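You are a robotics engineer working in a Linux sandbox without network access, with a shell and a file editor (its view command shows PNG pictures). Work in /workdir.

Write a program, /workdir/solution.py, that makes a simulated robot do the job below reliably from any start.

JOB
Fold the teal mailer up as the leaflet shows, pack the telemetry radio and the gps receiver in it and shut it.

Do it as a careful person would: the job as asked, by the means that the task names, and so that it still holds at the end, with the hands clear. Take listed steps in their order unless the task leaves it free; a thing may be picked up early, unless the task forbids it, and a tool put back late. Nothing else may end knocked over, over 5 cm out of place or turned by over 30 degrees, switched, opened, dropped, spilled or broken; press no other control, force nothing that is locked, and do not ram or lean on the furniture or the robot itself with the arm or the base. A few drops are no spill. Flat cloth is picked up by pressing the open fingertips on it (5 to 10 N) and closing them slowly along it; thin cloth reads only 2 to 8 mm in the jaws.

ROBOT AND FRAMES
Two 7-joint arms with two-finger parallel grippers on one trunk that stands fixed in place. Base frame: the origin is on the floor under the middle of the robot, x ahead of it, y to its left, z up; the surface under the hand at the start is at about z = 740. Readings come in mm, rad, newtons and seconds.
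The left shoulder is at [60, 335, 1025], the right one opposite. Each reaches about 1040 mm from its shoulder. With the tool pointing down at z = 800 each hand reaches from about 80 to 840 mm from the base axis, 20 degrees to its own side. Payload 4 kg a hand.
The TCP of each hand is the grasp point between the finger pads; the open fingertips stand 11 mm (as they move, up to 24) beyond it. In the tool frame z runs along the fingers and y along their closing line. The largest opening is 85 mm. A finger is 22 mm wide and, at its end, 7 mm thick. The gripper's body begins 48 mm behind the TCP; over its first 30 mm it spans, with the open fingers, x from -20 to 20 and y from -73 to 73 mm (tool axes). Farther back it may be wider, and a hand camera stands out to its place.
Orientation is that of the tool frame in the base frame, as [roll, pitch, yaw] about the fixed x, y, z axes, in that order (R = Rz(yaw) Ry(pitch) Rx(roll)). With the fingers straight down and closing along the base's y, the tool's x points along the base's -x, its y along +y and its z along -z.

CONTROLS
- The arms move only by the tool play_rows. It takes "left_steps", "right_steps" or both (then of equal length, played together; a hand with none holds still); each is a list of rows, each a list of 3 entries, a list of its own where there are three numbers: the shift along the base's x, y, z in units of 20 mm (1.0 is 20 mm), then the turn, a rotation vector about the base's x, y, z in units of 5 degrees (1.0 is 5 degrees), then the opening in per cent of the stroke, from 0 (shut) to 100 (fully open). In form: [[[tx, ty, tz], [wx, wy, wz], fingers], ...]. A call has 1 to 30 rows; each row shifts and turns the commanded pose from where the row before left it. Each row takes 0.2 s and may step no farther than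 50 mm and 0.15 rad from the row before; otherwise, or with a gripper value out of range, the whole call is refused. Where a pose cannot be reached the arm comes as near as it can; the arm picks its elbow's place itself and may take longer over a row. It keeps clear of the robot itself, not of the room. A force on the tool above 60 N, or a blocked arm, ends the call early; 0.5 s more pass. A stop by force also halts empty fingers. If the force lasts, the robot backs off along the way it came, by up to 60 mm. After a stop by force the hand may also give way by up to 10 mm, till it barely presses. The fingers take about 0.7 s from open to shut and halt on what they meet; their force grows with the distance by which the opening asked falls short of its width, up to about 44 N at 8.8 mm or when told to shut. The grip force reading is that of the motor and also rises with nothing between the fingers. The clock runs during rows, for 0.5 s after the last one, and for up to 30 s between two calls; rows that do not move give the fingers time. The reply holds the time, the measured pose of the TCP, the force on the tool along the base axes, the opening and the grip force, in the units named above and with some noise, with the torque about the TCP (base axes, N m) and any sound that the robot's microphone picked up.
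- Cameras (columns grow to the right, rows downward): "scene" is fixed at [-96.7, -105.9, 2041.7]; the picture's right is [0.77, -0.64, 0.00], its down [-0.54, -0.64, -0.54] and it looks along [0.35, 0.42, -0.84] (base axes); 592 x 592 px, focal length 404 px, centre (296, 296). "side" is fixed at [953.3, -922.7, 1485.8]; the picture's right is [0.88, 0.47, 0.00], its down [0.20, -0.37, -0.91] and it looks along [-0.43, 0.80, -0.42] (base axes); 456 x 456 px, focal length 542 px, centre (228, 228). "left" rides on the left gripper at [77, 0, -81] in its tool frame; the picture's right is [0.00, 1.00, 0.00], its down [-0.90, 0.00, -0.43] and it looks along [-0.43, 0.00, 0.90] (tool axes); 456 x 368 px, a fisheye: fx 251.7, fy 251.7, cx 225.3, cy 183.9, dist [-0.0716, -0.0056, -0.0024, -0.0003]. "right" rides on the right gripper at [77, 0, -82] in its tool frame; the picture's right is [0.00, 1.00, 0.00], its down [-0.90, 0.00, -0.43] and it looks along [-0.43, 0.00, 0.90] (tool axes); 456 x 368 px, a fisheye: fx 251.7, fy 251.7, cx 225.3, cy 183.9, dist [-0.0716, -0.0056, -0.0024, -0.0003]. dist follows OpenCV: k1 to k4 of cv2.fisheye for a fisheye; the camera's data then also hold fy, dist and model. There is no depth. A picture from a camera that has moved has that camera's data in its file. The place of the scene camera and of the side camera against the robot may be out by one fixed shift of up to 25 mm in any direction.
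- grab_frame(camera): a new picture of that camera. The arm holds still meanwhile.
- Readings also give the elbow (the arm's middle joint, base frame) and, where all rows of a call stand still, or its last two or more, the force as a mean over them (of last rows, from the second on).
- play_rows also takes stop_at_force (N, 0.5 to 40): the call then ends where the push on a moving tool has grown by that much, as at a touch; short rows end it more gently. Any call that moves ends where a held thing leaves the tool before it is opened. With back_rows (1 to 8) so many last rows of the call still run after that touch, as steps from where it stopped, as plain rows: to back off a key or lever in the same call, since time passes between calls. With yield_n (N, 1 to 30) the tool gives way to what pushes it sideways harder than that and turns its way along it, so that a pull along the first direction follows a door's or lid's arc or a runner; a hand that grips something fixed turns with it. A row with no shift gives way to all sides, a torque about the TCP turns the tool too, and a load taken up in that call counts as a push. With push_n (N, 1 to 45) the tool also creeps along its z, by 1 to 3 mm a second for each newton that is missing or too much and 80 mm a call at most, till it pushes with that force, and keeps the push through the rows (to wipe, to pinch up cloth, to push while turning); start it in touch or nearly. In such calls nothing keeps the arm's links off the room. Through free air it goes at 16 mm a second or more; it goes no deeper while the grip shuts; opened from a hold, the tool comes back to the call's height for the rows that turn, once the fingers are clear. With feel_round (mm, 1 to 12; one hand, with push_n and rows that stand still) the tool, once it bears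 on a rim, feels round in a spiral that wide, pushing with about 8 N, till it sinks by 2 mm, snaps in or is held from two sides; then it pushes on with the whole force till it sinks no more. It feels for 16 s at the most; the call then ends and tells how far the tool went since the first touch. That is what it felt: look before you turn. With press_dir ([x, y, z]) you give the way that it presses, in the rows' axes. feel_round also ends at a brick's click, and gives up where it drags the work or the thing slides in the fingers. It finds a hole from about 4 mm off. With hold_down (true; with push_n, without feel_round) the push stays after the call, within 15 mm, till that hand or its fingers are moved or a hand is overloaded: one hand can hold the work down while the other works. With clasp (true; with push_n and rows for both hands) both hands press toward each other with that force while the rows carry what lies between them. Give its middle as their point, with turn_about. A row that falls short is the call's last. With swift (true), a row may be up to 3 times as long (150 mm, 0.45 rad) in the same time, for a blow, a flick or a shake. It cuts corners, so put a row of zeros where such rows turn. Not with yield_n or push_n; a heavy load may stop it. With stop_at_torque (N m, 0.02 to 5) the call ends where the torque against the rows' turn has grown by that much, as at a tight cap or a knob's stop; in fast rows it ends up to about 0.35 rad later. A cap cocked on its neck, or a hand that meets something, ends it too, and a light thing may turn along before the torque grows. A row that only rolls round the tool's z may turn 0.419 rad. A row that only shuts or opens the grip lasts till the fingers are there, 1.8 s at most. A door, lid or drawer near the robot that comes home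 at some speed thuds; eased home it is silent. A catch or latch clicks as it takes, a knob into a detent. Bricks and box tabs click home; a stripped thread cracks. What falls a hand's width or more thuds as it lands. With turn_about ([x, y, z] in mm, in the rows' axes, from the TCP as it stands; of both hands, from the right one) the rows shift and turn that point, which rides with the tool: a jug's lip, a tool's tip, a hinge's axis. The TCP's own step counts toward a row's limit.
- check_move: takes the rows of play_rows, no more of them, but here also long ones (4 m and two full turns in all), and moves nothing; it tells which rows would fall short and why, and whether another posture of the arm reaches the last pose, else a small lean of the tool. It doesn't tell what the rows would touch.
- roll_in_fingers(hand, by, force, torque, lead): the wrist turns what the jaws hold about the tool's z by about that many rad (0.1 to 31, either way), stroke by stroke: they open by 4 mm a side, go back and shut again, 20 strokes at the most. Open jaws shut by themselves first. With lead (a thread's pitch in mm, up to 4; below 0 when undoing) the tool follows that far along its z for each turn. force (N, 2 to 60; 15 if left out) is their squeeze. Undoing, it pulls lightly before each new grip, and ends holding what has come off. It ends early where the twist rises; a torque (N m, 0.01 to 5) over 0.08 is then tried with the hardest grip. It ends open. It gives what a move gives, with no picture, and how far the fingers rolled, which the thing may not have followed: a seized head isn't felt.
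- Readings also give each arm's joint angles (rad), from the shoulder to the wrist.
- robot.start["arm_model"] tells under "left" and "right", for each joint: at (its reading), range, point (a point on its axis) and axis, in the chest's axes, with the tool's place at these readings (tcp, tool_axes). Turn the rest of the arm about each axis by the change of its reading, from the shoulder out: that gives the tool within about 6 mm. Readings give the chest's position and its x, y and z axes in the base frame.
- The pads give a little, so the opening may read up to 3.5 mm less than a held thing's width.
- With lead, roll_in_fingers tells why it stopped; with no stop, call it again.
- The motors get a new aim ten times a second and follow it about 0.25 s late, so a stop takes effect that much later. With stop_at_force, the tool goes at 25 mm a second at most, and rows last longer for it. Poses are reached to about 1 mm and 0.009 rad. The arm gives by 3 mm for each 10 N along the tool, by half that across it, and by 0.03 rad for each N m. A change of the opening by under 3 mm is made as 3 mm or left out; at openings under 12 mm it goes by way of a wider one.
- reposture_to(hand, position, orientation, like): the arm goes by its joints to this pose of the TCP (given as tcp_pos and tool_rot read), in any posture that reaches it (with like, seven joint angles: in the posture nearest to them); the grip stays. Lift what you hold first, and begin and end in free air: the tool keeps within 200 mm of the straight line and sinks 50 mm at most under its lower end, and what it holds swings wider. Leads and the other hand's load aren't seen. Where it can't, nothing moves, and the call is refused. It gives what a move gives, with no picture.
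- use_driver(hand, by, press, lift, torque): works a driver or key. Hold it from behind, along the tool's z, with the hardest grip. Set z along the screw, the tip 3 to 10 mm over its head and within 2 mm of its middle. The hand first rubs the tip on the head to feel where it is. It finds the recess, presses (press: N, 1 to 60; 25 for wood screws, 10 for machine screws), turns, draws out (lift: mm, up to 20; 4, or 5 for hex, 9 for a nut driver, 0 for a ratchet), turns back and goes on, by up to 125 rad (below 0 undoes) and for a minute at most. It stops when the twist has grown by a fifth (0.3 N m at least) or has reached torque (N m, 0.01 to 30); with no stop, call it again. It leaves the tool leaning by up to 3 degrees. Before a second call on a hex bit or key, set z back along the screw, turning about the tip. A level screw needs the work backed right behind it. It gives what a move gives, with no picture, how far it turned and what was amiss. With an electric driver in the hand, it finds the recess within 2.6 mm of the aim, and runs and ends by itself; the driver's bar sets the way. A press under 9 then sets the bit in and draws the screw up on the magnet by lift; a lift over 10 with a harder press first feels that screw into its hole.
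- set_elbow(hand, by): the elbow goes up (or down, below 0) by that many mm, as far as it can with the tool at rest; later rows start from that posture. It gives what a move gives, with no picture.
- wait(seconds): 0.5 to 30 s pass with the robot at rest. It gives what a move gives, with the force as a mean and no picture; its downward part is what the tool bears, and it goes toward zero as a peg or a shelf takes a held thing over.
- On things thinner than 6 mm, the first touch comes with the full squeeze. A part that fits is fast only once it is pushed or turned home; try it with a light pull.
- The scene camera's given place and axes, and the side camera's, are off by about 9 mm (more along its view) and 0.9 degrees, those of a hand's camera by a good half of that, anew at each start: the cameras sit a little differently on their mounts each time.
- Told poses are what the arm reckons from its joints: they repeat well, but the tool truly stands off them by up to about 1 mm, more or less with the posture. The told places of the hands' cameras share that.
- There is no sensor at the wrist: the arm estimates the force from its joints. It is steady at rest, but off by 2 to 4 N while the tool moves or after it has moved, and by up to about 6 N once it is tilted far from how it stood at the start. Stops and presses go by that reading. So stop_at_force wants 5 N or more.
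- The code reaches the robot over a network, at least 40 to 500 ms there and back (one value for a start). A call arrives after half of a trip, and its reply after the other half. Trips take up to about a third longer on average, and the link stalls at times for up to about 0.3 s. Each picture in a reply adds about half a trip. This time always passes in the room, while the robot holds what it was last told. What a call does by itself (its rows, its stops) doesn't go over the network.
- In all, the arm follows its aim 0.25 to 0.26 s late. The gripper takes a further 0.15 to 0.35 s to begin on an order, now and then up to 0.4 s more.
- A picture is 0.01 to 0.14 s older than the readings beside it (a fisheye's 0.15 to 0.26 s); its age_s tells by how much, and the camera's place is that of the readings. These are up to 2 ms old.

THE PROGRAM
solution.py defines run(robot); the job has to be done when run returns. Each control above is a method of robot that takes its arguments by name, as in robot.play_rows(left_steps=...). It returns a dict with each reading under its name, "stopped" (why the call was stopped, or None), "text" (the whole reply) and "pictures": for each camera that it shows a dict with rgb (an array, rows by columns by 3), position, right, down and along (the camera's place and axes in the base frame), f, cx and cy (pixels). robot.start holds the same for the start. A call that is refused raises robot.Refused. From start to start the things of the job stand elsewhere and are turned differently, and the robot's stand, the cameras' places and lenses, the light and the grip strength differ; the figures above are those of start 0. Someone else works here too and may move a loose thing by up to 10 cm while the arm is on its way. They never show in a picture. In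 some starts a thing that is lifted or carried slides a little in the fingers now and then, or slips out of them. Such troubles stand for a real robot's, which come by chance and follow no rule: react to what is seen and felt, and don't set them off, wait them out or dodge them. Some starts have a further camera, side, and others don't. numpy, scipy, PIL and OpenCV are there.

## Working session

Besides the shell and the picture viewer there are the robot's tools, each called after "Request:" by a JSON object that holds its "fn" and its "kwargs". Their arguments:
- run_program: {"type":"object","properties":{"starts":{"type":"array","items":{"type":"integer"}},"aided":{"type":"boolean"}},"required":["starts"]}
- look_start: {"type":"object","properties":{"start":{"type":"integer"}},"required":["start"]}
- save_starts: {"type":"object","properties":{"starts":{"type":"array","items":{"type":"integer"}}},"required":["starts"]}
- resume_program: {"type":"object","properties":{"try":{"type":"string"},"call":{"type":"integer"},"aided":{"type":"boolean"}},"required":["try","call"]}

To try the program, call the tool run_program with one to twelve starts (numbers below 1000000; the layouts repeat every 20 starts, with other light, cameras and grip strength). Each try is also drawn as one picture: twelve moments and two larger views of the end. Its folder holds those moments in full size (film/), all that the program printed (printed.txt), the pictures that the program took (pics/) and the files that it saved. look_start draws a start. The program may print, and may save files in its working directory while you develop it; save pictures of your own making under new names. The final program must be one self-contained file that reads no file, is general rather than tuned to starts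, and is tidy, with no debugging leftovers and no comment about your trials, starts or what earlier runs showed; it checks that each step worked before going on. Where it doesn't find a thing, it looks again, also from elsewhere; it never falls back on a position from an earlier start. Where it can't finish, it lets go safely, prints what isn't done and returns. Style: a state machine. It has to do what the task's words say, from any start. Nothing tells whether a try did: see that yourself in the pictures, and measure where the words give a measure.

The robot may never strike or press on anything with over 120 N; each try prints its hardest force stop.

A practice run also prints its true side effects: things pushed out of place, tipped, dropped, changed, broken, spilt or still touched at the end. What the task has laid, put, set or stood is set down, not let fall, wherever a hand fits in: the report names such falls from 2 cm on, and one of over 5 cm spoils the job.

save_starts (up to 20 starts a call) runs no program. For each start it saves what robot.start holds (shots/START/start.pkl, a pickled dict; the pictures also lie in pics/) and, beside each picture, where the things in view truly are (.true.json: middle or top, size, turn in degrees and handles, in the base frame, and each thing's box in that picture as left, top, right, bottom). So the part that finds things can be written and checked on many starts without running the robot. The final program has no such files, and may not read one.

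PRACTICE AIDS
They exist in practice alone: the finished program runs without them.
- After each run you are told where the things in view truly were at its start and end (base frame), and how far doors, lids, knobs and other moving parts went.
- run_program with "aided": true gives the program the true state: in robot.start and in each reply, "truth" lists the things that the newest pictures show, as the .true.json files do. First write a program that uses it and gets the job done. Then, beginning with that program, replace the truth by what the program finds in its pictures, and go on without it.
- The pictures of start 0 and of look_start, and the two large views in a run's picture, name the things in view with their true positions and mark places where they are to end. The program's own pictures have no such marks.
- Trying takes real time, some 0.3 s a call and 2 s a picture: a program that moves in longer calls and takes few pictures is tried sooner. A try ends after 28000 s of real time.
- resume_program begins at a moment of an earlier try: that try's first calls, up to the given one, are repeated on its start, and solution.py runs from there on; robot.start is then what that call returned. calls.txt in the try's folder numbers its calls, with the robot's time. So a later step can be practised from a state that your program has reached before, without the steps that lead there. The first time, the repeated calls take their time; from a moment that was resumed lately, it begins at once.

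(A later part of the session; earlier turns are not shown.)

View /workdir/v/a.png

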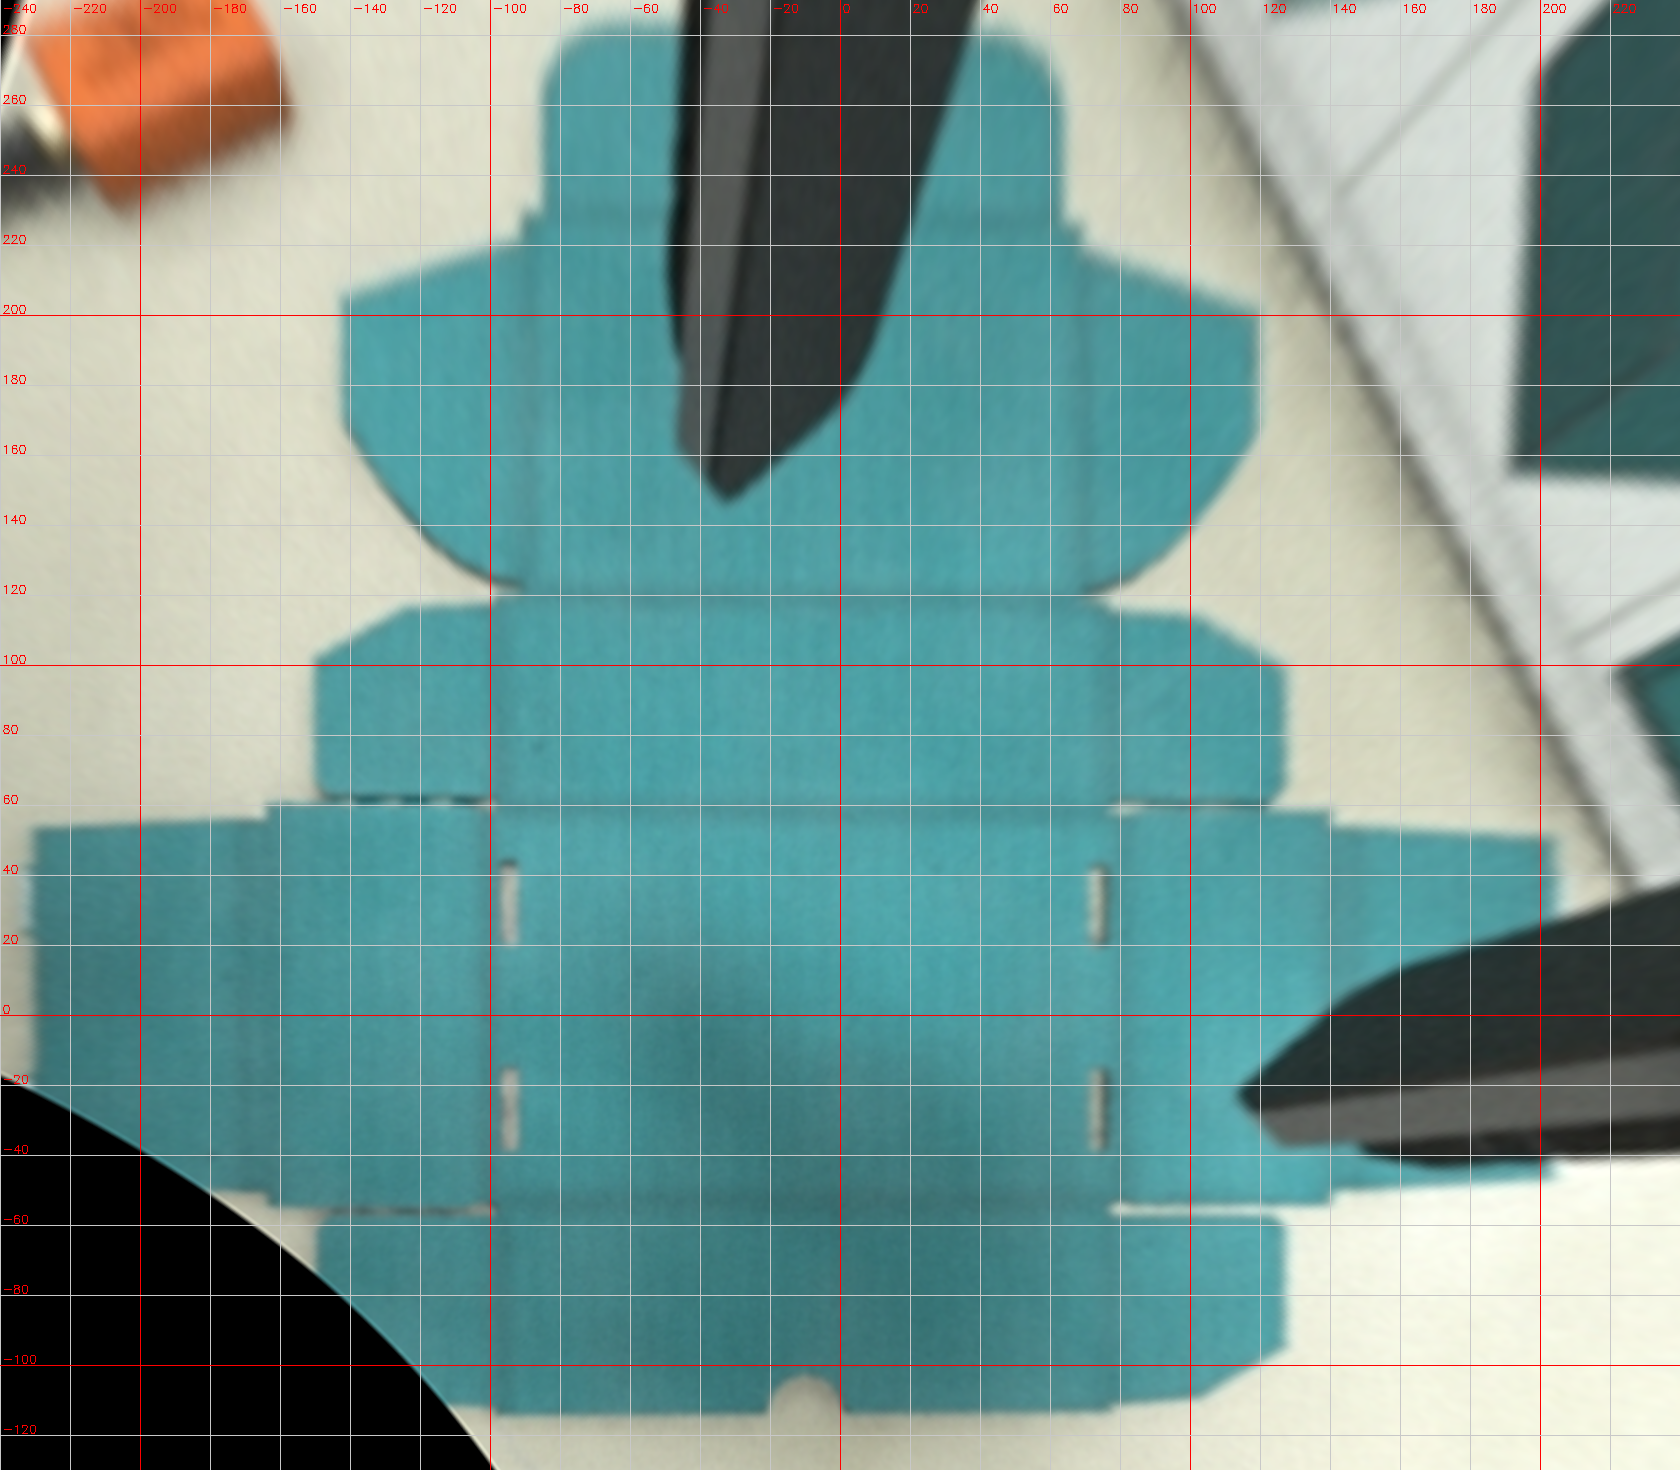

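View /workdir/v/b.png

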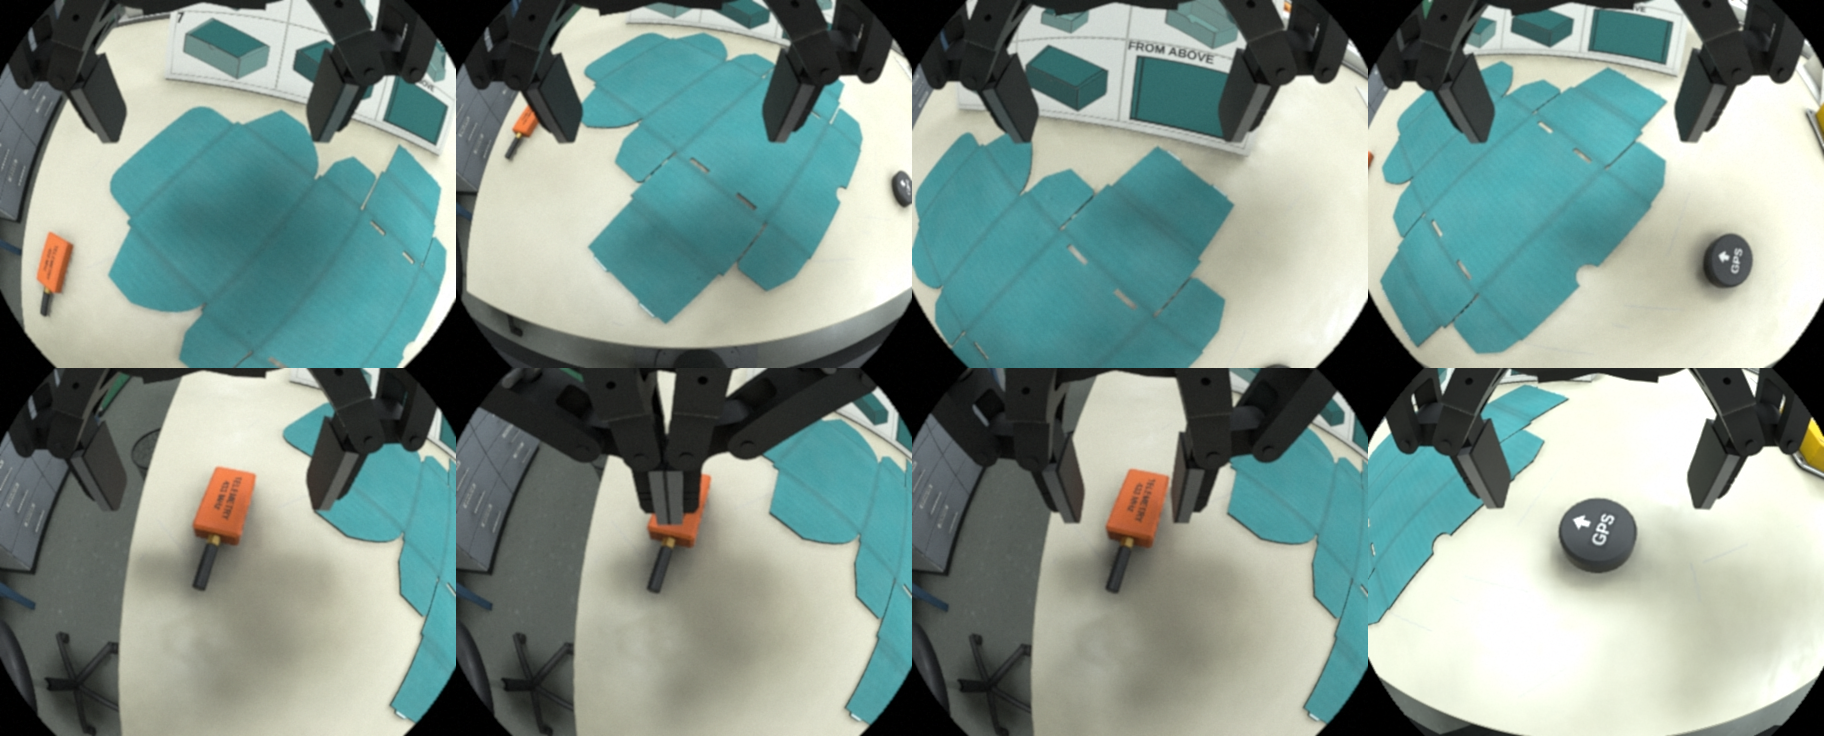

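```bash
mkdir -p /workdir/dev; cd /workdir; cat > dev/xlib.py <<'E'
"""experiment helpers (aided)"""
import numpy as np, pickle, os, cv2, time
from scipy.spatial.transform import Rotation as Rot
np.set_printoptions(precision=1,suppress=True,linewidth=220)
def unit(v): v=np.asarray(v,float); return v/np.linalg.norm(v)
def frame(z,x):
    z=unit(z); x=np.asarray(x,float); x=unit(x-z*(x@z)); return np.column_stack([x,np.cross(z,x),z])
def ext(w): return -33+np.sqrt(57.49**2-(w/2-5.7)**2)
def rot(ax,deg): return Rot.from_rotvec(unit(ax)*np.radians(deg)).as_matrix()
SH={'teal mailer '+k:v for k,v in {'front wall':'F','back wall':'B','lid':'LID','tuck flap':'T','left lid wing':'LW','right lid wing':'RW','left front ear':'LFE','right front ear':'RFE','left back ear':'LBE','right back ear':'RBE','left outer wall':'LO','right outer wall':'RO','left wall top':'LT','right wall top':'RT','left inner wall':'LI','right inner wall':'RI'}.items()}
class X:
    def __init__(s,robot):
        s.robot=robot; s.r=robot.start; s.n=0; s.T={}; s.cmd={}; s.g={}; s.pics=[]
        for h in ('left','right'): s.sync(h); s.g[h]=s.r[h+'_width']
        s.truth(s.r)
    def sync(s,h): s.cmd[h]=s.meas(h)
    def meas(s,h): return np.array(s.r[h+'_tcp_pos']),Rot.from_euler('xyz',s.r[h+'_tool_rot']).as_matrix()
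    def truth(s,r):
        t=r.get('truth') or []
        if isinstance(t,dict): t=t.get('things',[])
        s.last={x['name']:x for x in t}; s.T.update(s.last)
    def setM(s,c=None,yaw=None):
        m=s.T['teal mailer']; c=m['centre'] if c is None else c; yaw=m['yaw'] if yaw is None else yaw
        s.o=np.array([c[0],c[1],740.]); s.M=rot([0,0,1],yaw)
    def W(s,p): return s.o+s.M@np.asarray(p,float)
    def tipM(s,h):
        p,R=s.meas(h); return (p+R[:,2]*ext(s.r[h+'_width'])-s.o)@s.M
    def ang(s):
        m=s.last.get('teal mailer')
        return ' '.join(f"{SH[k]}={v['now']:.0f}" for k,v in sorted(s.last.items()) if k in SH and abs(v['now'])>0.6)+(f" | {m['centre']} {m['yaw']} t{m['tilt']}" if m else '')
    def call(s,name,**k):
        r=getattr(s.robot,name)(**k); s.n+=1; s.truth(r)
        if 'left_tcp_pos' in r: s.r=r
        return r
    def log(s,tag,h):
        r=s.r; extra=[l for l in r['text'].split('\n') if not l.startswith(('time_s','left_','right_','chest','left joints','right joints'))]
        print(f"#{s.n} {tag} {h[0]} tip{s.tipM(h)} err{(s.meas(h)[0]-s.cmd[h][0])@s.M} F{np.array(r[h+'_contact_force'])@s.M} w{r[h+'_width']} {s.ang()} {extra or ''}")
    def rows(s,h,wps,step,turn):
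        p0,R0=s.cmd[h]; g0=s.g[h]; out=[]
        for p,R,g in wps:
            d=p-p0; w=Rot.from_matrix(R@R0.T).as_rotvec()
            n=max(1,int(np.ceil(max(np.linalg.norm(d)/step,np.linalg.norm(w)/turn))))
            out+=[[list(d/n/20),list(np.degrees(w)/n/5),float(np.clip(g/0.85,0,100))]]*n; p0,R0,g0=p,R,g
        s.cmd[h]=(p0,R0); s.g[h]=g0
        return out
    def go(s,h,wps,step=35,turn=0.13,tag=None,**k):
        """waypoints: (tip in mailer frame, R in mailer frame, opening mm)"""
        w=[(s.W(p)-(s.M@R)[:,2]*ext(g),s.M@R,g) for p,R,g in wps]
        rows=s.rows(h,w,step,turn)
        while rows:
            r=s.call('play_rows',**{h+'_steps':rows[:30]},**k); rows=rows[30:]
            if r['stopped']: s.sync(h); break
        if k.get('push_n') or k.get('yield_n'): s.sync(h)
        if tag: s.log(tag,h)
        return r
    def snap(s,*cams):
        for c in cams:
            r=s.call('grab_frame',camera=c); s.pics.append(r['pictures'][c]['rgb'] if c in('scene','side') else r['pictures'][c]['rgb'][::-1,::-1])
    def sheet(s,name='sheet.png',cols=4):
        ims=[cv2.resize(np.ascontiguousarray(p[:,:,::-1]),(456,368 if p.shape[0]==368 else 456))[-368:] for p in s.pics]
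        while len(ims)%cols: ims.append(np.zeros_like(ims[0]))
        if ims: cv2.imwrite(name,np.vstack([np.hstack(ims[i:i+cols]) for i in range(0,len(ims),cols)]))
E
cat > solution.py <<'E'
import sys; sys.path.insert(0,'/workdir/dev')
from xlib import *
def run(robot):
    t0=time.time()
    x=X(robot); x.setM(); print(type(robot.start['truth']),x.ang())
    RR=frame([-0.4,0,-1],[1,-0.3,0])
    RR=frame([-0.4,0,-1],[0,-1,0])
    x.go('right',[([55,15,120],RR,0),([55,15,20],RR,0)],tag='above')
    x.go('right',[([55,15,-5],RR,0)],step=3,stop_at_force=6,tag='touch')
    x.go('right',[(x.tipM('right')-[0,0,3],RR,0)],tag='press')
    x.go('right',[((x.cmd['right'][0]+x.cmd['right'][1][:,2]*ext(0)-x.o)@x.M,RR,0)]*3,tag='zero')
    RL=frame([0,0,-1],[0,-1,0])
    x.go('left',[([-55,-135,120],RL,0),([-55,-135,15],RL,0)],tag='above')
    x.snap('left','side')
    x.go('left',[([-55,-135,-5],RL,0)],step=3,stop_at_force=6,tag='touch')
    x.go('left',[([-55,-135,0.7],RL,0)]*3,tag='back')
    x.go('left',[([-55,-112,0.7],RL,0)],step=2,stop_at_force=5,tag='edge')
    x.log('hold','right')
    y0=x.tipM('left')[1]; r=-54-(y0+11)
    print('r',r)
    r-=0.5
    for a in (5,10,15,20,30,40,50):
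        A=np.radians(a)
        x.go('left',[([-55,-54-11-r*np.cos(A),0.7+r*np.sin(A)*0.97],RL,0)],step=3,tag=f'arc{a}')
        if a in(10,30): x.snap('left')
    x.snap('left','side')
    for y in (-85,-75,-65,-55,-45,-35):
        x.go('left',[([-55,y,35],RL,0)],step=5,tag=f'push')
        x.go('left',[([-55,-125,35],RL,0)],step=20,tag=f'release')
    x.call('wait',seconds=20); x.log('wait','left')
    x.snap('left','side')
    x.sheet(); print(time.time()-t0)
E
```

```text
(no output)
```

Request:
{"fn": "run_program", "kwargs": {"starts": [5], "aided": true}}

```text
start 5: the program ran to its end; ended at 70 s after 36 calls; force stops 0; side effects: spares mailer is still touched; picture: runs/003_start5/film.png
truly, at the start (base frame, mm): teal mailer middle [502.0, 51.0, 741.0], turned -88.0 degrees; telemetry radio middle [673.0, 293.0, 748.0], turned 66.0 degrees; teal mailer inside top [506.0, 51.0, 743.0], turned -88.0 degrees; gps receiver middle [495.0, -283.0, 748.0], turned -111.0 degrees; teal mailer left inner wall middle [495.0, 234.0, 741.0], turned to 0.0 degrees (shut 90.0, open 0.0); teal mailer left wall top middle [496.0, 202.0, 741.0], turned to 0.0 degrees (shut 90.0, open 0.0); teal mailer left outer wall middle [498.0, 169.0, 741.0], turned to -0.0 degrees (shut 90.0, open 0.0); teal mailer left back ear middle [580.0, 163.0, 741.0], turned to 0.0 degrees (shut 90.0, open 0.0); teal mailer left front ear middle [416.0, 156.0, 741.0], turned to -0.0 degrees (shut 90.0, open 0.0); teal mailer left lid wing middle [664.0, 156.0, 741.0], turned to 0.0 degrees (shut 90.0, open 0.0); teal mailer right inner wall middle [509.0, -132.0, 741.0], turned to 0.0 degrees (shut 90.0, open 0.0); teal mailer back wall middle [586.0,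 54.0, 741.0], turned to -0.0 degrees (shut 90.0, open 0.0); teal mailer front wall middle [419.0, 48.0, 741.0], turned to 0.0 degrees (shut 90.0, open 0.0); teal mailer right wall top middle [508.0, -100.0, 741.0], turned to 0.0 degrees (shut 90.0, open 0.0); teal mailer right outer wall middle [507.0, -67.0, 741.0], turned to -0.0 degrees (shut 90.0, open 0.0); teal mailer lid middle [668.0, 57.0, 741.0], turned to -0.0 degrees (shut 90.0, open 0.0)
truly, at the end (base frame, mm): teal mailer middle [511.0, 50.0, 741.0], turned -92.0 degrees; telemetry radio middle [673.0, 293.0, 748.0], turned 66.0 degrees; teal mailer inside top [515.0, 50.0, 743.0], turned -92.0 degrees; gps receiver middle [495.0, -283.0, 748.0], turned -111.0 degrees; teal mailer right outer wall middle [508.0, -68.0, 742.0], turned to 0.0 degrees (shut 90.0, open 0.0); teal mailer right back ear middle [590.0, -61.0, 742.0], turned to 0.0 degrees (shut 90.0, open 0.0); teal mailer right wall top middle [507.0, -101.0, 742.0], turned to -0.0 degrees (shut 90.0, open 0.0); teal mailer front wall middle [428.0, 52.0, 742.0], turned to 0.0 degrees (shut 90.0, open 0.0); teal mailer left front ear middle [432.0, 161.0, 742.0], turned to 0.0 degrees (shut 90.0, open 0.0); teal mailer back wall middle [595.0, 47.0, 741.0], turned to -0.0 degrees (shut 90.0, open 0.0); teal mailer right front ear middle [426.0, -56.0, 742.0], turned to 0.0 degrees (shut 90.0, open 0.0); teal mailer right inner wall middle [506.0, -133.0, 742.0], turned to -0.0 degrees (shut 90.0, open 0.0); teal mailer right lid wing middle [674.0, -54.0, 742.0], turned to 0.0 degrees (shut 90.0, open 0.0); teal mailer left outer wall middle [515.0, 168.0, 741.0], turned to -0.0 degrees (shut 90.0, open 0.0); teal mailer lid middle [677.0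, 45.0, 741.0], turned to 0.0 degrees (shut 90.0, open 0.0); teal mailer left wall top middle [515.0, 201.0, 741.0], turned to 0.0 degrees (shut 90.0, open 0.0)
truly, parts that move: teal mailer left inner wall turns from 90 (shut) to 0 (open) degrees: 0 at the start, 0 to 0 on the way, -0 at the end; teal mailer left wall top turns from 90 (shut) to 0 (open) degrees: 0 at the start, 0 to 0 on the way, 0 at the end; teal mailer left outer wall turns from 90 (shut) to 0 (open) degrees: -0 at the start, -0 to -0 on the way, -0 at the end; teal mailer left back ear turns from 90 (shut) to 0 (open) degrees: 0 at the start, 0 to 0 on the way, 0 at the end; teal mailer left front ear turns from 90 (shut) to 0 (open) degrees: -0 at the start, -0 to -0 on the way, 0 at the end; teal mailer left lid wing turns from 90 (shut) to 0 (open) degrees: 0 at the start, 0 to 0 on the way, 0 at the end; teal mailer right inner wall turns from 90 (shut) to 0 (open) degrees: 0 at the start, 0 to 0 on the way, -0 at the end; teal mailer back wall turns from 90 (shut) to 0 (open) degrees: -0 at the start, -0 to -0 on the way, -0 at the end
] err[-0.5  0.2  0.1] F[-0.7 -2.   0.9] w0.0  | [511.0, 50.0, 741.0] -91.0 t0 
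#10 hold r tip[54.8 15.   4.3] err[0.1 0.1 3. ] F[1.1 0.7 2.9] w0.0  | [511.0, 50.0, 741.0] -91.0 t0 
r 46.95080857009211
#11 arc5 l tip[ -55.5 -110.2    4.9] err[-0.7  1.2  0.3] F[-0.  -0.9 -0.1] w0.0  | [511.0, 50.0, 741.0] -92.0 t0 
#12 arc10 l tip[ -55.7 -110.6    8.6] err[-0.8  0.2  0.1] F[ 1.  -1.2 -0.3] w0.0  | [511.0, 50.0, 741.0] -92.0 t0 
#14 arc15 l tip[ -55.7 -109.3   12.1] err[-0.8  0.7 -0.3] F[-0.5  0.6 -0.6] w0.0  | [511.0, 50.0, 741.0] -92.0 t0 
#15 arc20 l tip[ -55.6 -108.1   16.3] err[-0.7  0.6  0.2] F[-0.4  0.3 -1. ] w0.0  | [511.0, 50.0, 741.0] -92.0 t0 
#16 arc30 l tip[ -55.8 -105.2   24. ] err[-0.9  0.1  0.8] F[ 0.7 -1.6 -0.1] w0.0  | [511.0, 50.0, 741.0] -92.0 t0 
#18 arc40 l tip[ -56.  -100.3   29.5] err[-1.1  0.4 -0.2] F[ 0.8 -0.8 -0.7] w0.0  | [511.0, 50.0, 741.0] -92.0 t0 
#19 arc50 l tip[-55.5 -94.4  35.7] err[-0.6  0.5  0.5] F[-0.8  0.5 -0.5] w0.0  | [511.0, 50.0, 741.0] -92.0 t0 
#22 push l tip[-56.1 -85.5  35.5] err[-1.2 -0.4  0.5] F[ 0.1 -0.8 -1. ] w0.0  | [511.0, 50.0, 741.0] -92.0 t0 
#23 release l tip[ -55.8 -124.9   35.4] err[-0.9  0.2  0.4] F[-0.  -0.1 -1.6] w0.0  | [511.0, 50.0, 741.0] -92.0 t0 
#24 push l tip[-56.2 -75.   35.6] err[-1.3  0.1  0.6] F[1.2 0.7 0.2] w0.0  | [511.0, 50.0, 741.0] -92.0 t0 
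#25 release l tip[ -56.  -124.7   35.5] err[-1.1  0.4  0.5] F[ 0.3 -0.6  0.6] w0.0  | [511.0, 50.0, 741.0] -92.0 t0 
#26 push l tip[-55.8 -65.2  35.5] err[-0.9 -0.1  0.5] F[-0.3 -0.8  0.1] w0.0  | [511.0, 50.0, 741.0] -92.0 t0 
#27 release l tip[ -56.6 -125.4   35. ] err[-1.7 -0.4 -0. ] F[-0.2  0.4 -0.3] w0.0  | [511.0, 50.0, 741.0] -92.0 t0 
#28 push l tip[-56.7 -55.1  35.1] err[-1.9  0.1  0.1] F[-0.6 -0.5 -1.4] w0.0  | [511.0, 50.0, 741.0] -92.0 t0 
#29 release l tip[ -56.4 -125.5   35.4] err[-1.5 -0.4  0.4] F[ 1.2 -0.1 -0.4] w0.0  | [511.0, 50.0, 741.0] -92.0 t0 
#30 push l tip[-57.1 -45.2  35.5] err[-2.2 -0.1  0.5] F[ 1.1 -0.5 -0.9] w0.0  | [511.0, 50.0, 741.0] -92.0 t0 
#31 release l tip[ -57.4 -125.5   35. ] err[-2.5 -0.5 -0. ] F[ 1.6 -0.1 -0.8] w0.0  | [511.0, 50.0, 741.0] -92.0 t0 
#32 push l tip[-57.7 -34.9  35.5] err[-2.8  0.2  0.5] F[-0.8 -0.2 -0.1] w0.0  | [511.0, 50.0, 741.0] -92.0 t0 
#33 release l tip[ -57.8 -125.3   35.3] err[-2.9 -0.3  0.3] F[-0.8 -0.7 -0.9] w0.0  | [511.0, 50.0, 741.0] -92.0 t0 
#34 wait l tip[ -57.7 -125.    35.1] err[-2.8  0.   0.1] F[-0.7 -0.4 -0.8] w0.0  | [511.0, 50.0, 741.0] -92.0 t0 
126.21620869636536
```

```bash
cd /workdir; head -12 runs/003_start5/printed.txt
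```

```text
<class 'list'>  | [502.0, 51.0, 741.0] -88.0 t0
#1 above r tip[54.6 15.1 19.4] err[-0.4  0.1 -0.6] F[1.5 0.2 2.1] w0.0  | [502.0, 51.0, 741.0] -88.0 t0 
#2 touch r tip[54.7 14.9  4.3] err[0. 0. 0.] F[ 1.  -0.2  3. ] w0.0  | [502.0, 51.0, 741.0] -88.0 t0 ["stopped in row 9 (right hand): the force on the tool changed by as much as was asked; the commanded pose now lies on the row's line, as far along as the tool got"]
#3 press r tip[54.7 14.9  3.8] err[-0.  -0.   2.5] F[ 1.8 -1.3  6.9] w0.0  | [502.0, 51.0, 741.0] -88.0 t0 
#4 zero r tip[54.7 14.9  3.8] err[-0.  -0.   2.5] F[ 1.8 -1.3  7.1] w0.0  | [502.0, 51.0, 741.0] -88.0 t0 
#5 above l tip[ -55.2 -135.2   15. ] err[-0.2 -0.3 -0. ] F[ 0.3 -1.9 -0.7] w0.0  | [502.0, 51.0, 741.0] -88.0 t0 
#8 touch l tip[ -54.7 -135.3   -0.2] err[0. 0. 0.] F[-0.8 -0.4  0.4] w0.0  | [502.0, 51.0, 741.0] -88.0 t0 ["stopped in row 7 (left hand): the force on the tool changed by as much as was asked; the commanded pose now lies on the row's line, as far along as the tool got"]
#9 back l tip[ -55.2 -134.8    1. ] err[-0.3  0.2  0.3] F[ 0.3  0.1 -0.7] w0.0  | [502.0, 51.0, 741.0] -88.0 t0 
#10 edge l tip[ -55.4 -112.     0.8] err[-0.5  0.2  0.1] F[-0.7 -2.   0.9] w0.0  | [511.0, 50.0, 741.0] -91.0 t0 
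#10 hold r tip[54.8 15.   4.3] err[0.1 0.1 3. ] F[1.1 0.7 2.9] w0.0  | [511.0, 50.0, 741.0] -91.0 t0 
r 46.95080857009211
#11 arc5 l tip[ -55.5 -110.2    4.9] err[-0.7  1.2  0.3] F[-0.  -0.9 -0.1] w0.0  | [511.0, 50.0, 741.0] -92.0 t0 
```

View /workdir/runs/003_start5/sheet.png

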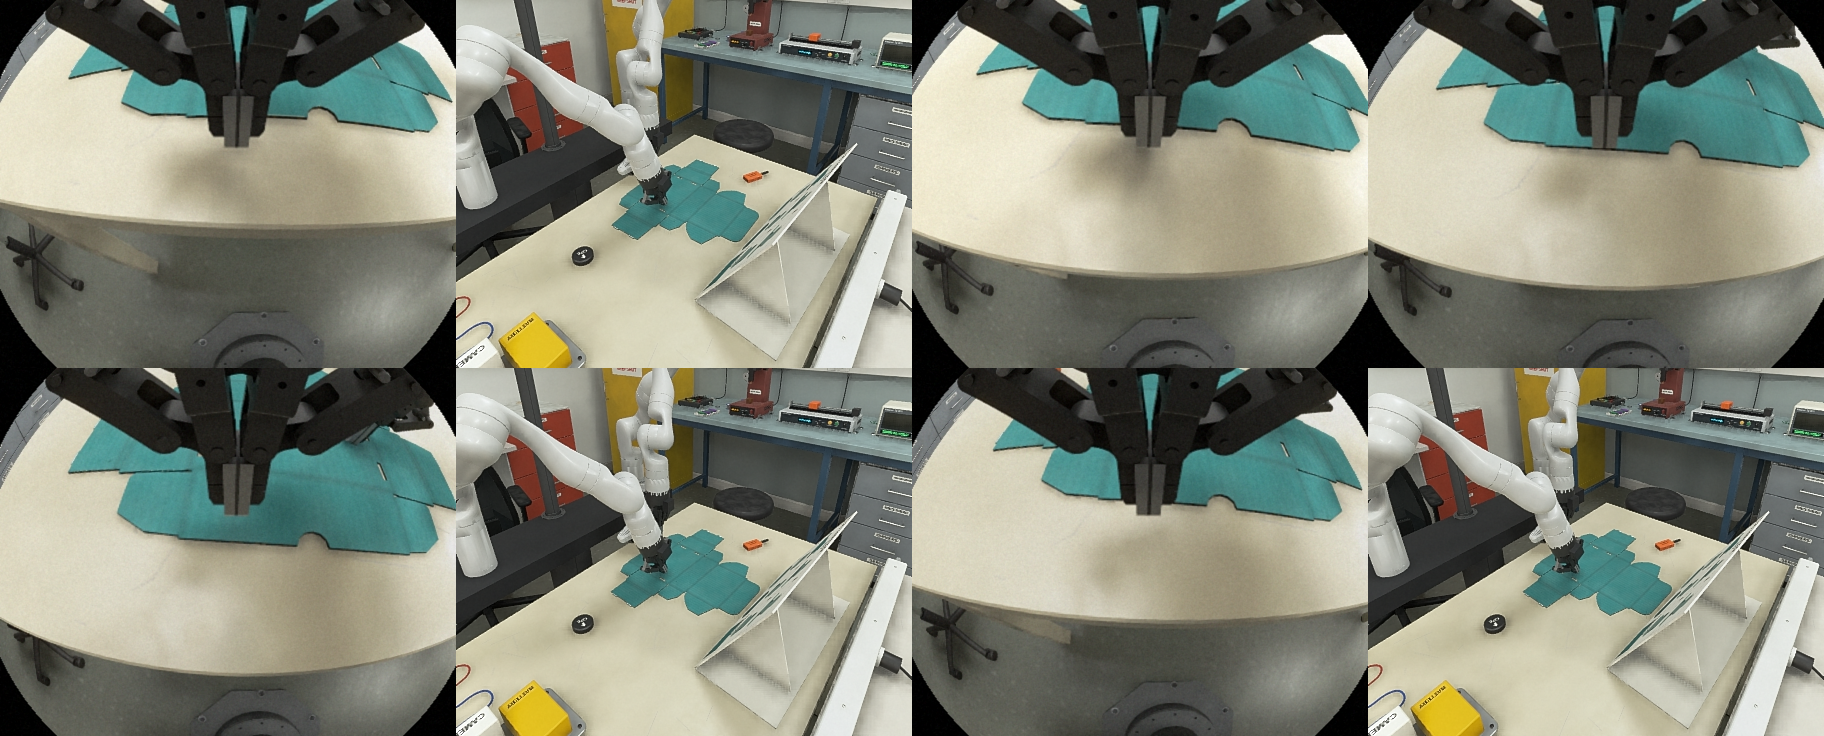

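```bash
cd /workdir; cat > solution.py <<'E'
import sys; sys.path.insert(0,'/workdir/dev')
from xlib import *
def run(robot):
    t0=time.time()
    x=X(robot); x.setM()
    for v in (0.004,0.014,0.0006):
        p0,R0=x.meas('left'); x.call('play_rows',left_steps=[[[0,v,0],[0,0,v*2],0]]*30); p1,R1=x.meas('left'); print(v,'exp',v*600,v*300,'got',p1-p0,np.degrees(Rot.from_matrix(R1@R0.T).as_rotvec()).round(2).tolist())
    x.sync('left')
    RR=frame([-0.4,0,-1],[0,-1,0])
    x.go('right',[([55,15,120],RR,0),([55,15,8],RR,0)])
    x.go('right',[([55,15,7],RR,0)]*4,push_n=20,hold_down=True,tag='hold')
    RL=frame([0,0,-1],[0,-1,0])
    x.go('left',[([-45,-135,120],RL,0),([-45,-135,8],RL,0)])
    x.go('left',[([-45,-135,-5],RL,0)],step=3,stop_at_force=6,tag='touch')
    x.log('hold','right')
    x.go('left',[([-45,-135,0.7],RL,0)]*3,tag='back')
    x.go('left',[([-45,-115,0.7],RL,0)],step=2,stop_at_force=5,tag='edge')
    x.log('hold','right')
    y0=x.tipM('left')[1]; r=-54-(y0+11)
    print('r',r)
    r-=1.0
    x.go('left',[([-45,-54-11-r,0.7],RL,0)],tag='pre')
    for a in (5,10,15,20,30,40,50):
        A=np.radians(a)
        x.go('left',[([-45,-54-11-r*np.cos(A),0.7+r*np.sin(A)*0.97],RL,0)],step=3,tag=f'arc{a}')
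    x.snap('left')
    for y in (-85,-75,-65,-55,-45,-35):
        x.go('left',[([-45,y,35],RL,0)],step=8,tag=f'push')
        x.go('left',[([-45,-120,35],RL,0)],step=25,tag=f'release')
    x.call('wait',seconds=10); x.log('wait','left')
    x.snap('left','side')
    x.sheet(); print(time.time()-t0)
E
```

```text
(no output)
```

Request:
{"fn": "run_program", "kwargs": {"starts": [5], "aided": true}}

```text
start 5: the program ran to its end; ended at 74 s after 33 calls; force stops 0; side effects: spares mailer is still touched; picture: runs/004_start5/film.png
truly, at the start (base frame, mm): teal mailer middle [502.0, 51.0, 741.0], turned -88.0 degrees; telemetry radio middle [673.0, 293.0, 748.0], turned 66.0 degrees; teal mailer inside top [506.0, 51.0, 743.0], turned -88.0 degrees; gps receiver middle [495.0, -283.0, 748.0], turned -111.0 degrees; teal mailer left inner wall middle [495.0, 234.0, 741.0], turned to 0.0 degrees (shut 90.0, open 0.0); teal mailer left wall top middle [496.0, 202.0, 741.0], turned to 0.0 degrees (shut 90.0, open 0.0); teal mailer left outer wall middle [498.0, 169.0, 741.0], turned to -0.0 degrees (shut 90.0, open 0.0); teal mailer left back ear middle [580.0, 163.0, 741.0], turned to 0.0 degrees (shut 90.0, open 0.0); teal mailer left front ear middle [416.0, 156.0, 741.0], turned to -0.0 degrees (shut 90.0, open 0.0); teal mailer left lid wing middle [664.0, 156.0, 741.0], turned to 0.0 degrees (shut 90.0, open 0.0); teal mailer right inner wall middle [509.0, -132.0, 741.0], turned to 0.0 degrees (shut 90.0, open 0.0); teal mailer back wall middle [586.0, 54.0, 741.0], turned to -0.0 degrees (shut 90.0, open 0.0); teal mailer front wall middle [419.0, 48.0, 741.0], turned to 0.0 degrees (shut 90.0, open 0.0); teal mailer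 right wall top middle [508.0, -100.0, 741.0], turned to 0.0 degrees (shut 90.0, open 0.0); teal mailer right outer wall middle [507.0, -67.0, 741.0], turned to -0.0 degrees (shut 90.0, open 0.0); teal mailer lid middle [668.0, 57.0, 741.0], turned to -0.0 degrees (shut 90.0, open 0.0)
truly, at the end (base frame, mm): teal mailer middle [506.0, 55.0, 741.0], turned -89.0 degrees; telemetry radio middle [673.0, 293.0, 748.0], turned 66.0 degrees; teal mailer inside top [510.0, 55.0, 743.0], turned -89.0 degrees; gps receiver middle [495.0, -283.0, 748.0], turned -111.0 degrees; teal mailer right outer wall middle [509.0, -63.0, 742.0], turned to 0.0 degrees (shut 90.0, open 0.0); teal mailer front wall middle [423.0, 54.0, 742.0], turned to 0.0 degrees (shut 90.0, open 0.0); teal mailer right back ear middle [591.0, -52.0, 742.0], turned to 0.0 degrees (shut 90.0, open 0.0); teal mailer right wall top middle [509.0, -96.0, 742.0], turned to -0.0 degrees (shut 90.0, open 0.0); teal mailer back wall middle [590.0, 57.0, 741.0], turned to 0.0 degrees (shut 90.0, open 0.0); teal mailer left front ear middle [422.0, 162.0, 742.0], turned to 0.0 degrees (shut 90.0, open 0.0); teal mailer right front ear middle [426.0, -55.0, 742.0], turned to 0.0 degrees (shut 90.0, open 0.0); teal mailer right inner wall middle [510.0, -128.0, 742.0], turned to -0.0 degrees (shut 90.0, open 0.0); teal mailer right lid wing middle [674.0, -40.0, 742.0], turned to 0.0 degrees (shut 90.0, open 0.0); teal mailer left outer wall middle [504.0, 173.0, 741.0], turned to -0.0 degrees (shut 90.0, open 0.0); teal mailer lid middle [672.0, 58.0, 741.0], turned to -0.0 degrees (shut 90.0, open 0.0); teal mailer left wall top middle [503.0, 206.0, 741.0], turned to 0.0 degrees (shut 90.0, open 0.0)
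truly, parts that move: teal mailer left inner wall turns from 90 (shut) to 0 (open) degrees: 0 at the start, 0 to 0 on the way, 0 at the end; teal mailer left wall top turns from 90 (shut) to 0 (open) degrees: 0 at the start, 0 to 0 on the way, 0 at the end; teal mailer left outer wall turns from 90 (shut) to 0 (open) degrees: -0 at the start, -0 to -0 on the way, -0 at the end; teal mailer left back ear turns from 90 (shut) to 0 (open) degrees: 0 at the start, 0 to 0 on the way, 0 at the end; teal mailer left front ear turns from 90 (shut) to 0 (open) degrees: -0 at the start, -0 to -0 on the way, 0 at the end; teal mailer left lid wing turns from 90 (shut) to 0 (open) degrees: 0 at the start, 0 to 0 on the way, 0 at the end; teal mailer right inner wall turns from 90 (shut) to 0 (open) degrees: 0 at the start, 0 to 0 on the way, -0 at the end; teal mailer back wall turns from 90 (shut) to 0 (open) degrees: -0 at the start, -0 to -0 on the way, 0 at the end
ch as was asked; the commanded pose now lies on the row's line, as far along as the tool got"]
r 54.75411819921186
#10 pre l tip[ -44.4 -118.8    0.7] err[ 0.5 -0.3 -0. ] F[-0.2  1.5 -0.5] w0.0  | [506.0, 55.0, 741.0] -89.0 t0 
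#11 arc5 l tip[ -44.4 -117.8    5.4] err[0.6 0.5 0.1] F[ 1.6  0.7 -1.2] w0.0  | [506.0, 55.0, 741.0] -89.0 t0 
#12 arc10 l tip[ -44.5 -117.2   10.3] err[0.5 0.5 0.5] F[ 0.6 -0.8  1.3] w0.0  | [506.0, 55.0, 741.0] -89.0 t0 
#13 arc15 l tip[ -44.3 -116.3   14.7] err[0.7 0.4 0.5] F[ 0.3 -0.2 -0.6] w0.0  | [506.0, 55.0, 741.0] -89.0 t0 
#14 arc20 l tip[ -44.2 -115.4   18.7] err[ 0.7 -0.1  0.2] F[-0.3  0.5 -0.6] w0.0  | [506.0, 55.0, 741.0] -89.0 t0 
#15 arc30 l tip[ -44.1 -111.7   27.4] err[ 0.9 -0.4  0.6] F[ 1.  -0.3 -1.5] w0.0  | [506.0, 55.0, 741.0] -89.0 t0 
#16 arc40 l tip[ -44.  -105.8   35.2] err[1.  0.1 1. ] F[ 1.3 -0.1 -2. ] w0.0  | [506.0, 55.0, 741.0] -89.0 t0 
#17 arc50 l tip[-43.8 -99.5  41.3] err[ 1.2 -0.2  0.7] F[ 0.3  0.3 -1.1] w0.0  | [506.0, 55.0, 741.0] -89.0 t0 
#19 push l tip[-44.7 -84.1  35.8] err[0.2 0.7 0.8] F[-0.3 -0.4  0.8] w0.0  | [506.0, 55.0, 741.0] -89.0 t0 
#20 release l tip[ -44.7 -119.9   36. ] err[ 0.3 -0.2  1. ] F[-1.2  0.2 -1.5] w0.0  | [506.0, 55.0, 741.0] -89.0 t0 
#21 push l tip[-44.9 -74.8  35.8] err[0.1 0.  0.8] F[-0.7 -0.3 -0.2] w0.0  | [506.0, 55.0, 741.0] -89.0 t0 
#22 release l tip[ -44.8 -119.7   36.2] err[ 0.2 -0.   1.2] F[0.1 0.1 0.4] w0.0  | [506.0, 55.0, 741.0] -89.0 t0 
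#23 push l tip[-44.1 -64.1  35.3] err[0.8 0.7 0.3] F[ 1.   0.1 -1.1] w0.0  | [506.0, 55.0, 741.0] -89.0 t0 
#24 release l tip[ -44.7 -119.4   36.4] err[0.3 0.3 1.4] F[ 0.6 -1.1  0. ] w0.0  | [506.0, 55.0, 741.0] -89.0 t0 
#25 push l tip[-44.5 -54.8  35.1] err[0.5 0.  0.1] F[ 0.2 -1.6 -0.5] w0.0  | [506.0, 55.0, 741.0] -89.0 t0 
#26 release l tip[ -44.9 -120.4   35.6] err[ 0.1 -0.7  0.6] F[ 1.3 -0.3 -0.8] w0.0  | [506.0, 55.0, 741.0] -89.0 t0 
#27 push l tip[-45.2 -44.9  35.9] err[-0.2 -0.1  0.9] F[ 0.3 -0.   0. ] w0.0  | [506.0, 55.0, 741.0] -89.0 t0 
#28 release l tip[ -45.6 -120.1   35.6] err[-0.6 -0.5  0.6] F[ 0.4 -0.5 -1.5] w0.0  | [506.0, 55.0, 741.0] -89.0 t0 
#29 push l tip[-45.9 -34.6  35.8] err[-0.9  0.2  0.8] F[-0.6  0.2  1.5] w0.0  | [506.0, 55.0, 741.0] -89.0 t0 
#30 release l tip[ -46.4 -119.5   35.8] err[-1.4  0.1  0.8] F[ 0.7  1.7 -0.3] w0.0  | [506.0, 55.0, 741.0] -89.0 t0 
#31 wait l tip[ -46.1 -119.5   35.8] err[-1.1  0.2  0.8] F[ 0.4  0.7 -0.9] w0.0  | [506.0, 55.0, 741.0] -89.0 t0 
126.87036037445068
```

```bash
cd /workdir; cut -c1-170 $(ls -d runs/* | tail -1)/printed.txt | head -18
```

```text
0.004 exp 2.4 1.2 got [0.1 2.  0.1] [-0.07, -0.0, 0.98]
0.014 exp 8.4 4.2 got [-0.3  9.1  0.5] [0.13, -0.05, 4.47]
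0.0006 exp 0.36 0.18 got [0.  0.1 0. ] [0.0, 0.0, 0.0]
#5 hold r tip[50.6 16.2  3. ] err[0. 0. 0.] F[ 7.  -3.4 18.2] w0.0  | [504.0, 53.0, 741.0] -88.0 t0 
#7 touch l tip[ -45.6 -134.5    0.1] err[0. 0. 0.] F[ 0.9 -0.3 -1. ] w0.0  | [504.0, 54.0, 741.0] -88.0 t0 ["stopped in row 5 (left hand): the force on the tool changed b
#7 hold r tip[50.4 16.3  3. ] err[-0.2  0.1  0. ] F[ 6.7 -3.  18.3] w0.0  | [504.0, 54.0, 741.0] -88.0 t0 ["stopped in row 5 (left hand): the force on the tool changed by
#8 back l tip[ -44.6 -135.6    0.4] err[ 0.3 -0.5 -0.3] F[ 0.9 -0.3 -2.3] w0.0  | [504.0, 54.0, 741.0] -88.0 t0 
#9 edge l tip[ -45.5 -119.8    0.4] err[0. 0. 0.] F[-0.1  1.8 -0.4] w0.0  | [506.0, 55.0, 741.0] -89.0 t0 ["stopped in row 10 (left hand): the force on the tool changed b
#9 hold r tip[49.4 17.8  3.1] err[-1.1  1.5  0.1] F[ 5.4 -0.2 17.1] w0.0  | [506.0, 55.0, 741.0] -89.0 t0 ["stopped in row 10 (left hand): the force on the tool changed b
r 54.75411819921186
#10 pre l tip[ -44.4 -118.8    0.7] err[ 0.5 -0.3 -0. ] F[-0.2  1.5 -0.5] w0.0  | [506.0, 55.0, 741.0] -89.0 t0 
#11 arc5 l tip[ -44.4 -117.8    5.4] err[0.6 0.5 0.1] F[ 1.6  0.7 -1.2] w0.0  | [506.0, 55.0, 741.0] -89.0 t0 
#12 arc10 l tip[ -44.5 -117.2   10.3] err[0.5 0.5 0.5] F[ 0.6 -0.8  1.3] w0.0  | [506.0, 55.0, 741.0] -89.0 t0 
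#13 arc15 l tip[ -44.3 -116.3   14.7] err[0.7 0.4 0.5] F[ 0.3 -0.2 -0.6] w0.0  | [506.0, 55.0, 741.0] -89.0 t0 
#14 arc20 l tip[ -44.2 -115.4   18.7] err[ 0.7 -0.1  0.2] F[-0.3  0.5 -0.6] w0.0  | [506.0, 55.0, 741.0] -89.0 t0 
#15 arc30 l tip[ -44.1 -111.7   27.4] err[ 0.9 -0.4  0.6] F[ 1.  -0.3 -1.5] w0.0  | [506.0, 55.0, 741.0] -89.0 t0 
#16 arc40 l tip[ -44.  -105.8   35.2] err[1.  0.1 1. ] F[ 1.3 -0.1 -2. ] w0.0  | [506.0, 55.0, 741.0] -89.0 t0 
#17 arc50 l tip[-43.8 -99.5  41.3] err[ 1.2 -0.2  0.7] F[ 0.3  0.3 -1.1] w0.0  | [506.0, 55.0, 741.0] -89.0 t0 
```

```bash
cd /workdir; python3 - <<'E'
s=open('dev/xlib.py').read()
s=s.replace("""            out+=[[list(d/n/20),list(np.degrees(w)/n/5),float(np.clip(g/0.85,0,100))]]*n; p0,R0,g0=p,R,g
""","""            q=np.round(np.outer(np.arange(n+1)/n,d),1)
            out+=[[list(e/20),list(np.degrees(w)/n/5),float(np.clip(g/0.85,0,100))] for e in np.diff(q,axis=0)]; p0,R0,g0=p0+q[-1],R,g
""")
s=s.replace("{extra or ''}\")","{[e[:60] for e in extra] or ''}\",file=s.f,flush=True)")
s=s.replace("s.pics=[]\n","s.pics=[]; s.f=open('log.txt','w')\n",1)
open('dev/xlib.py','w').write(s)
E
cat > solution.py <<'E'
import sys; sys.path.insert(0,'/workdir/dev')
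from xlib import *
def run(robot):
    t0=time.time()
    x=X(robot); x.setM()
    p0,R0=x.meas('left')
    for v in range(3):
        x.call('play_rows',left_steps=[[[0,0.007,0],[0,0,0.014],0]]*29+[[[0,-0.007*29,0],[0,0,-0.014*29],0]]); p1,R1=x.meas('left'); print('got',p1-p0,np.degrees(Rot.from_matrix(R1@R0.T).as_rotvec()).round(2).tolist())
    x.sync('left')
    RR=frame([-0.4,0,-1],[0,-1,0])
    x.go('right',[([45,15,120],RR,0),([45,15,8],RR,0)])
    x.go('right',[([45,15,7],RR,0)]*4,push_n=30,press_dir=[0,0,-1],hold_down=True,tag='hold')
    RL=frame([0,0,-1],[0,-1,0])
    x.go('left',[([-40,-135,120],RL,0),([-40,-135,5],RL,0)])
    x.go('left',[([-40,-130,0.5],RL,0)]*2,tag='back')
    x.setM()
    for y in (-123,-122,-121,-120):
        x.go('left',[([-40,y,0.5],RL,0)]*2,tag='edge')
    x.log('hold','right')
    r=55
    for a in (1,2,4,6,10,15,20,30,40,50):
        A=np.radians(a)
        x.go('left',[([-40,-54-11-r*np.cos(A),0.5+58*np.sin(A)*0.97],RL,0)],step=3,tag=f'arc{a}')
    x.snap('left')
    for y in (-85,-75,-65,-55,-45,-35):
        x.go('left',[([-40,y,35],RL,0)],step=8,tag=f'push')
        x.go('left',[([-40,-120,35],RL,0)],step=25,tag=f'release')
    x.call('wait',seconds=10); x.log('wait','left')
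    x.snap('left','side')
    x.sheet(); print(time.time()-t0)
E
```

```text
(no output)
```

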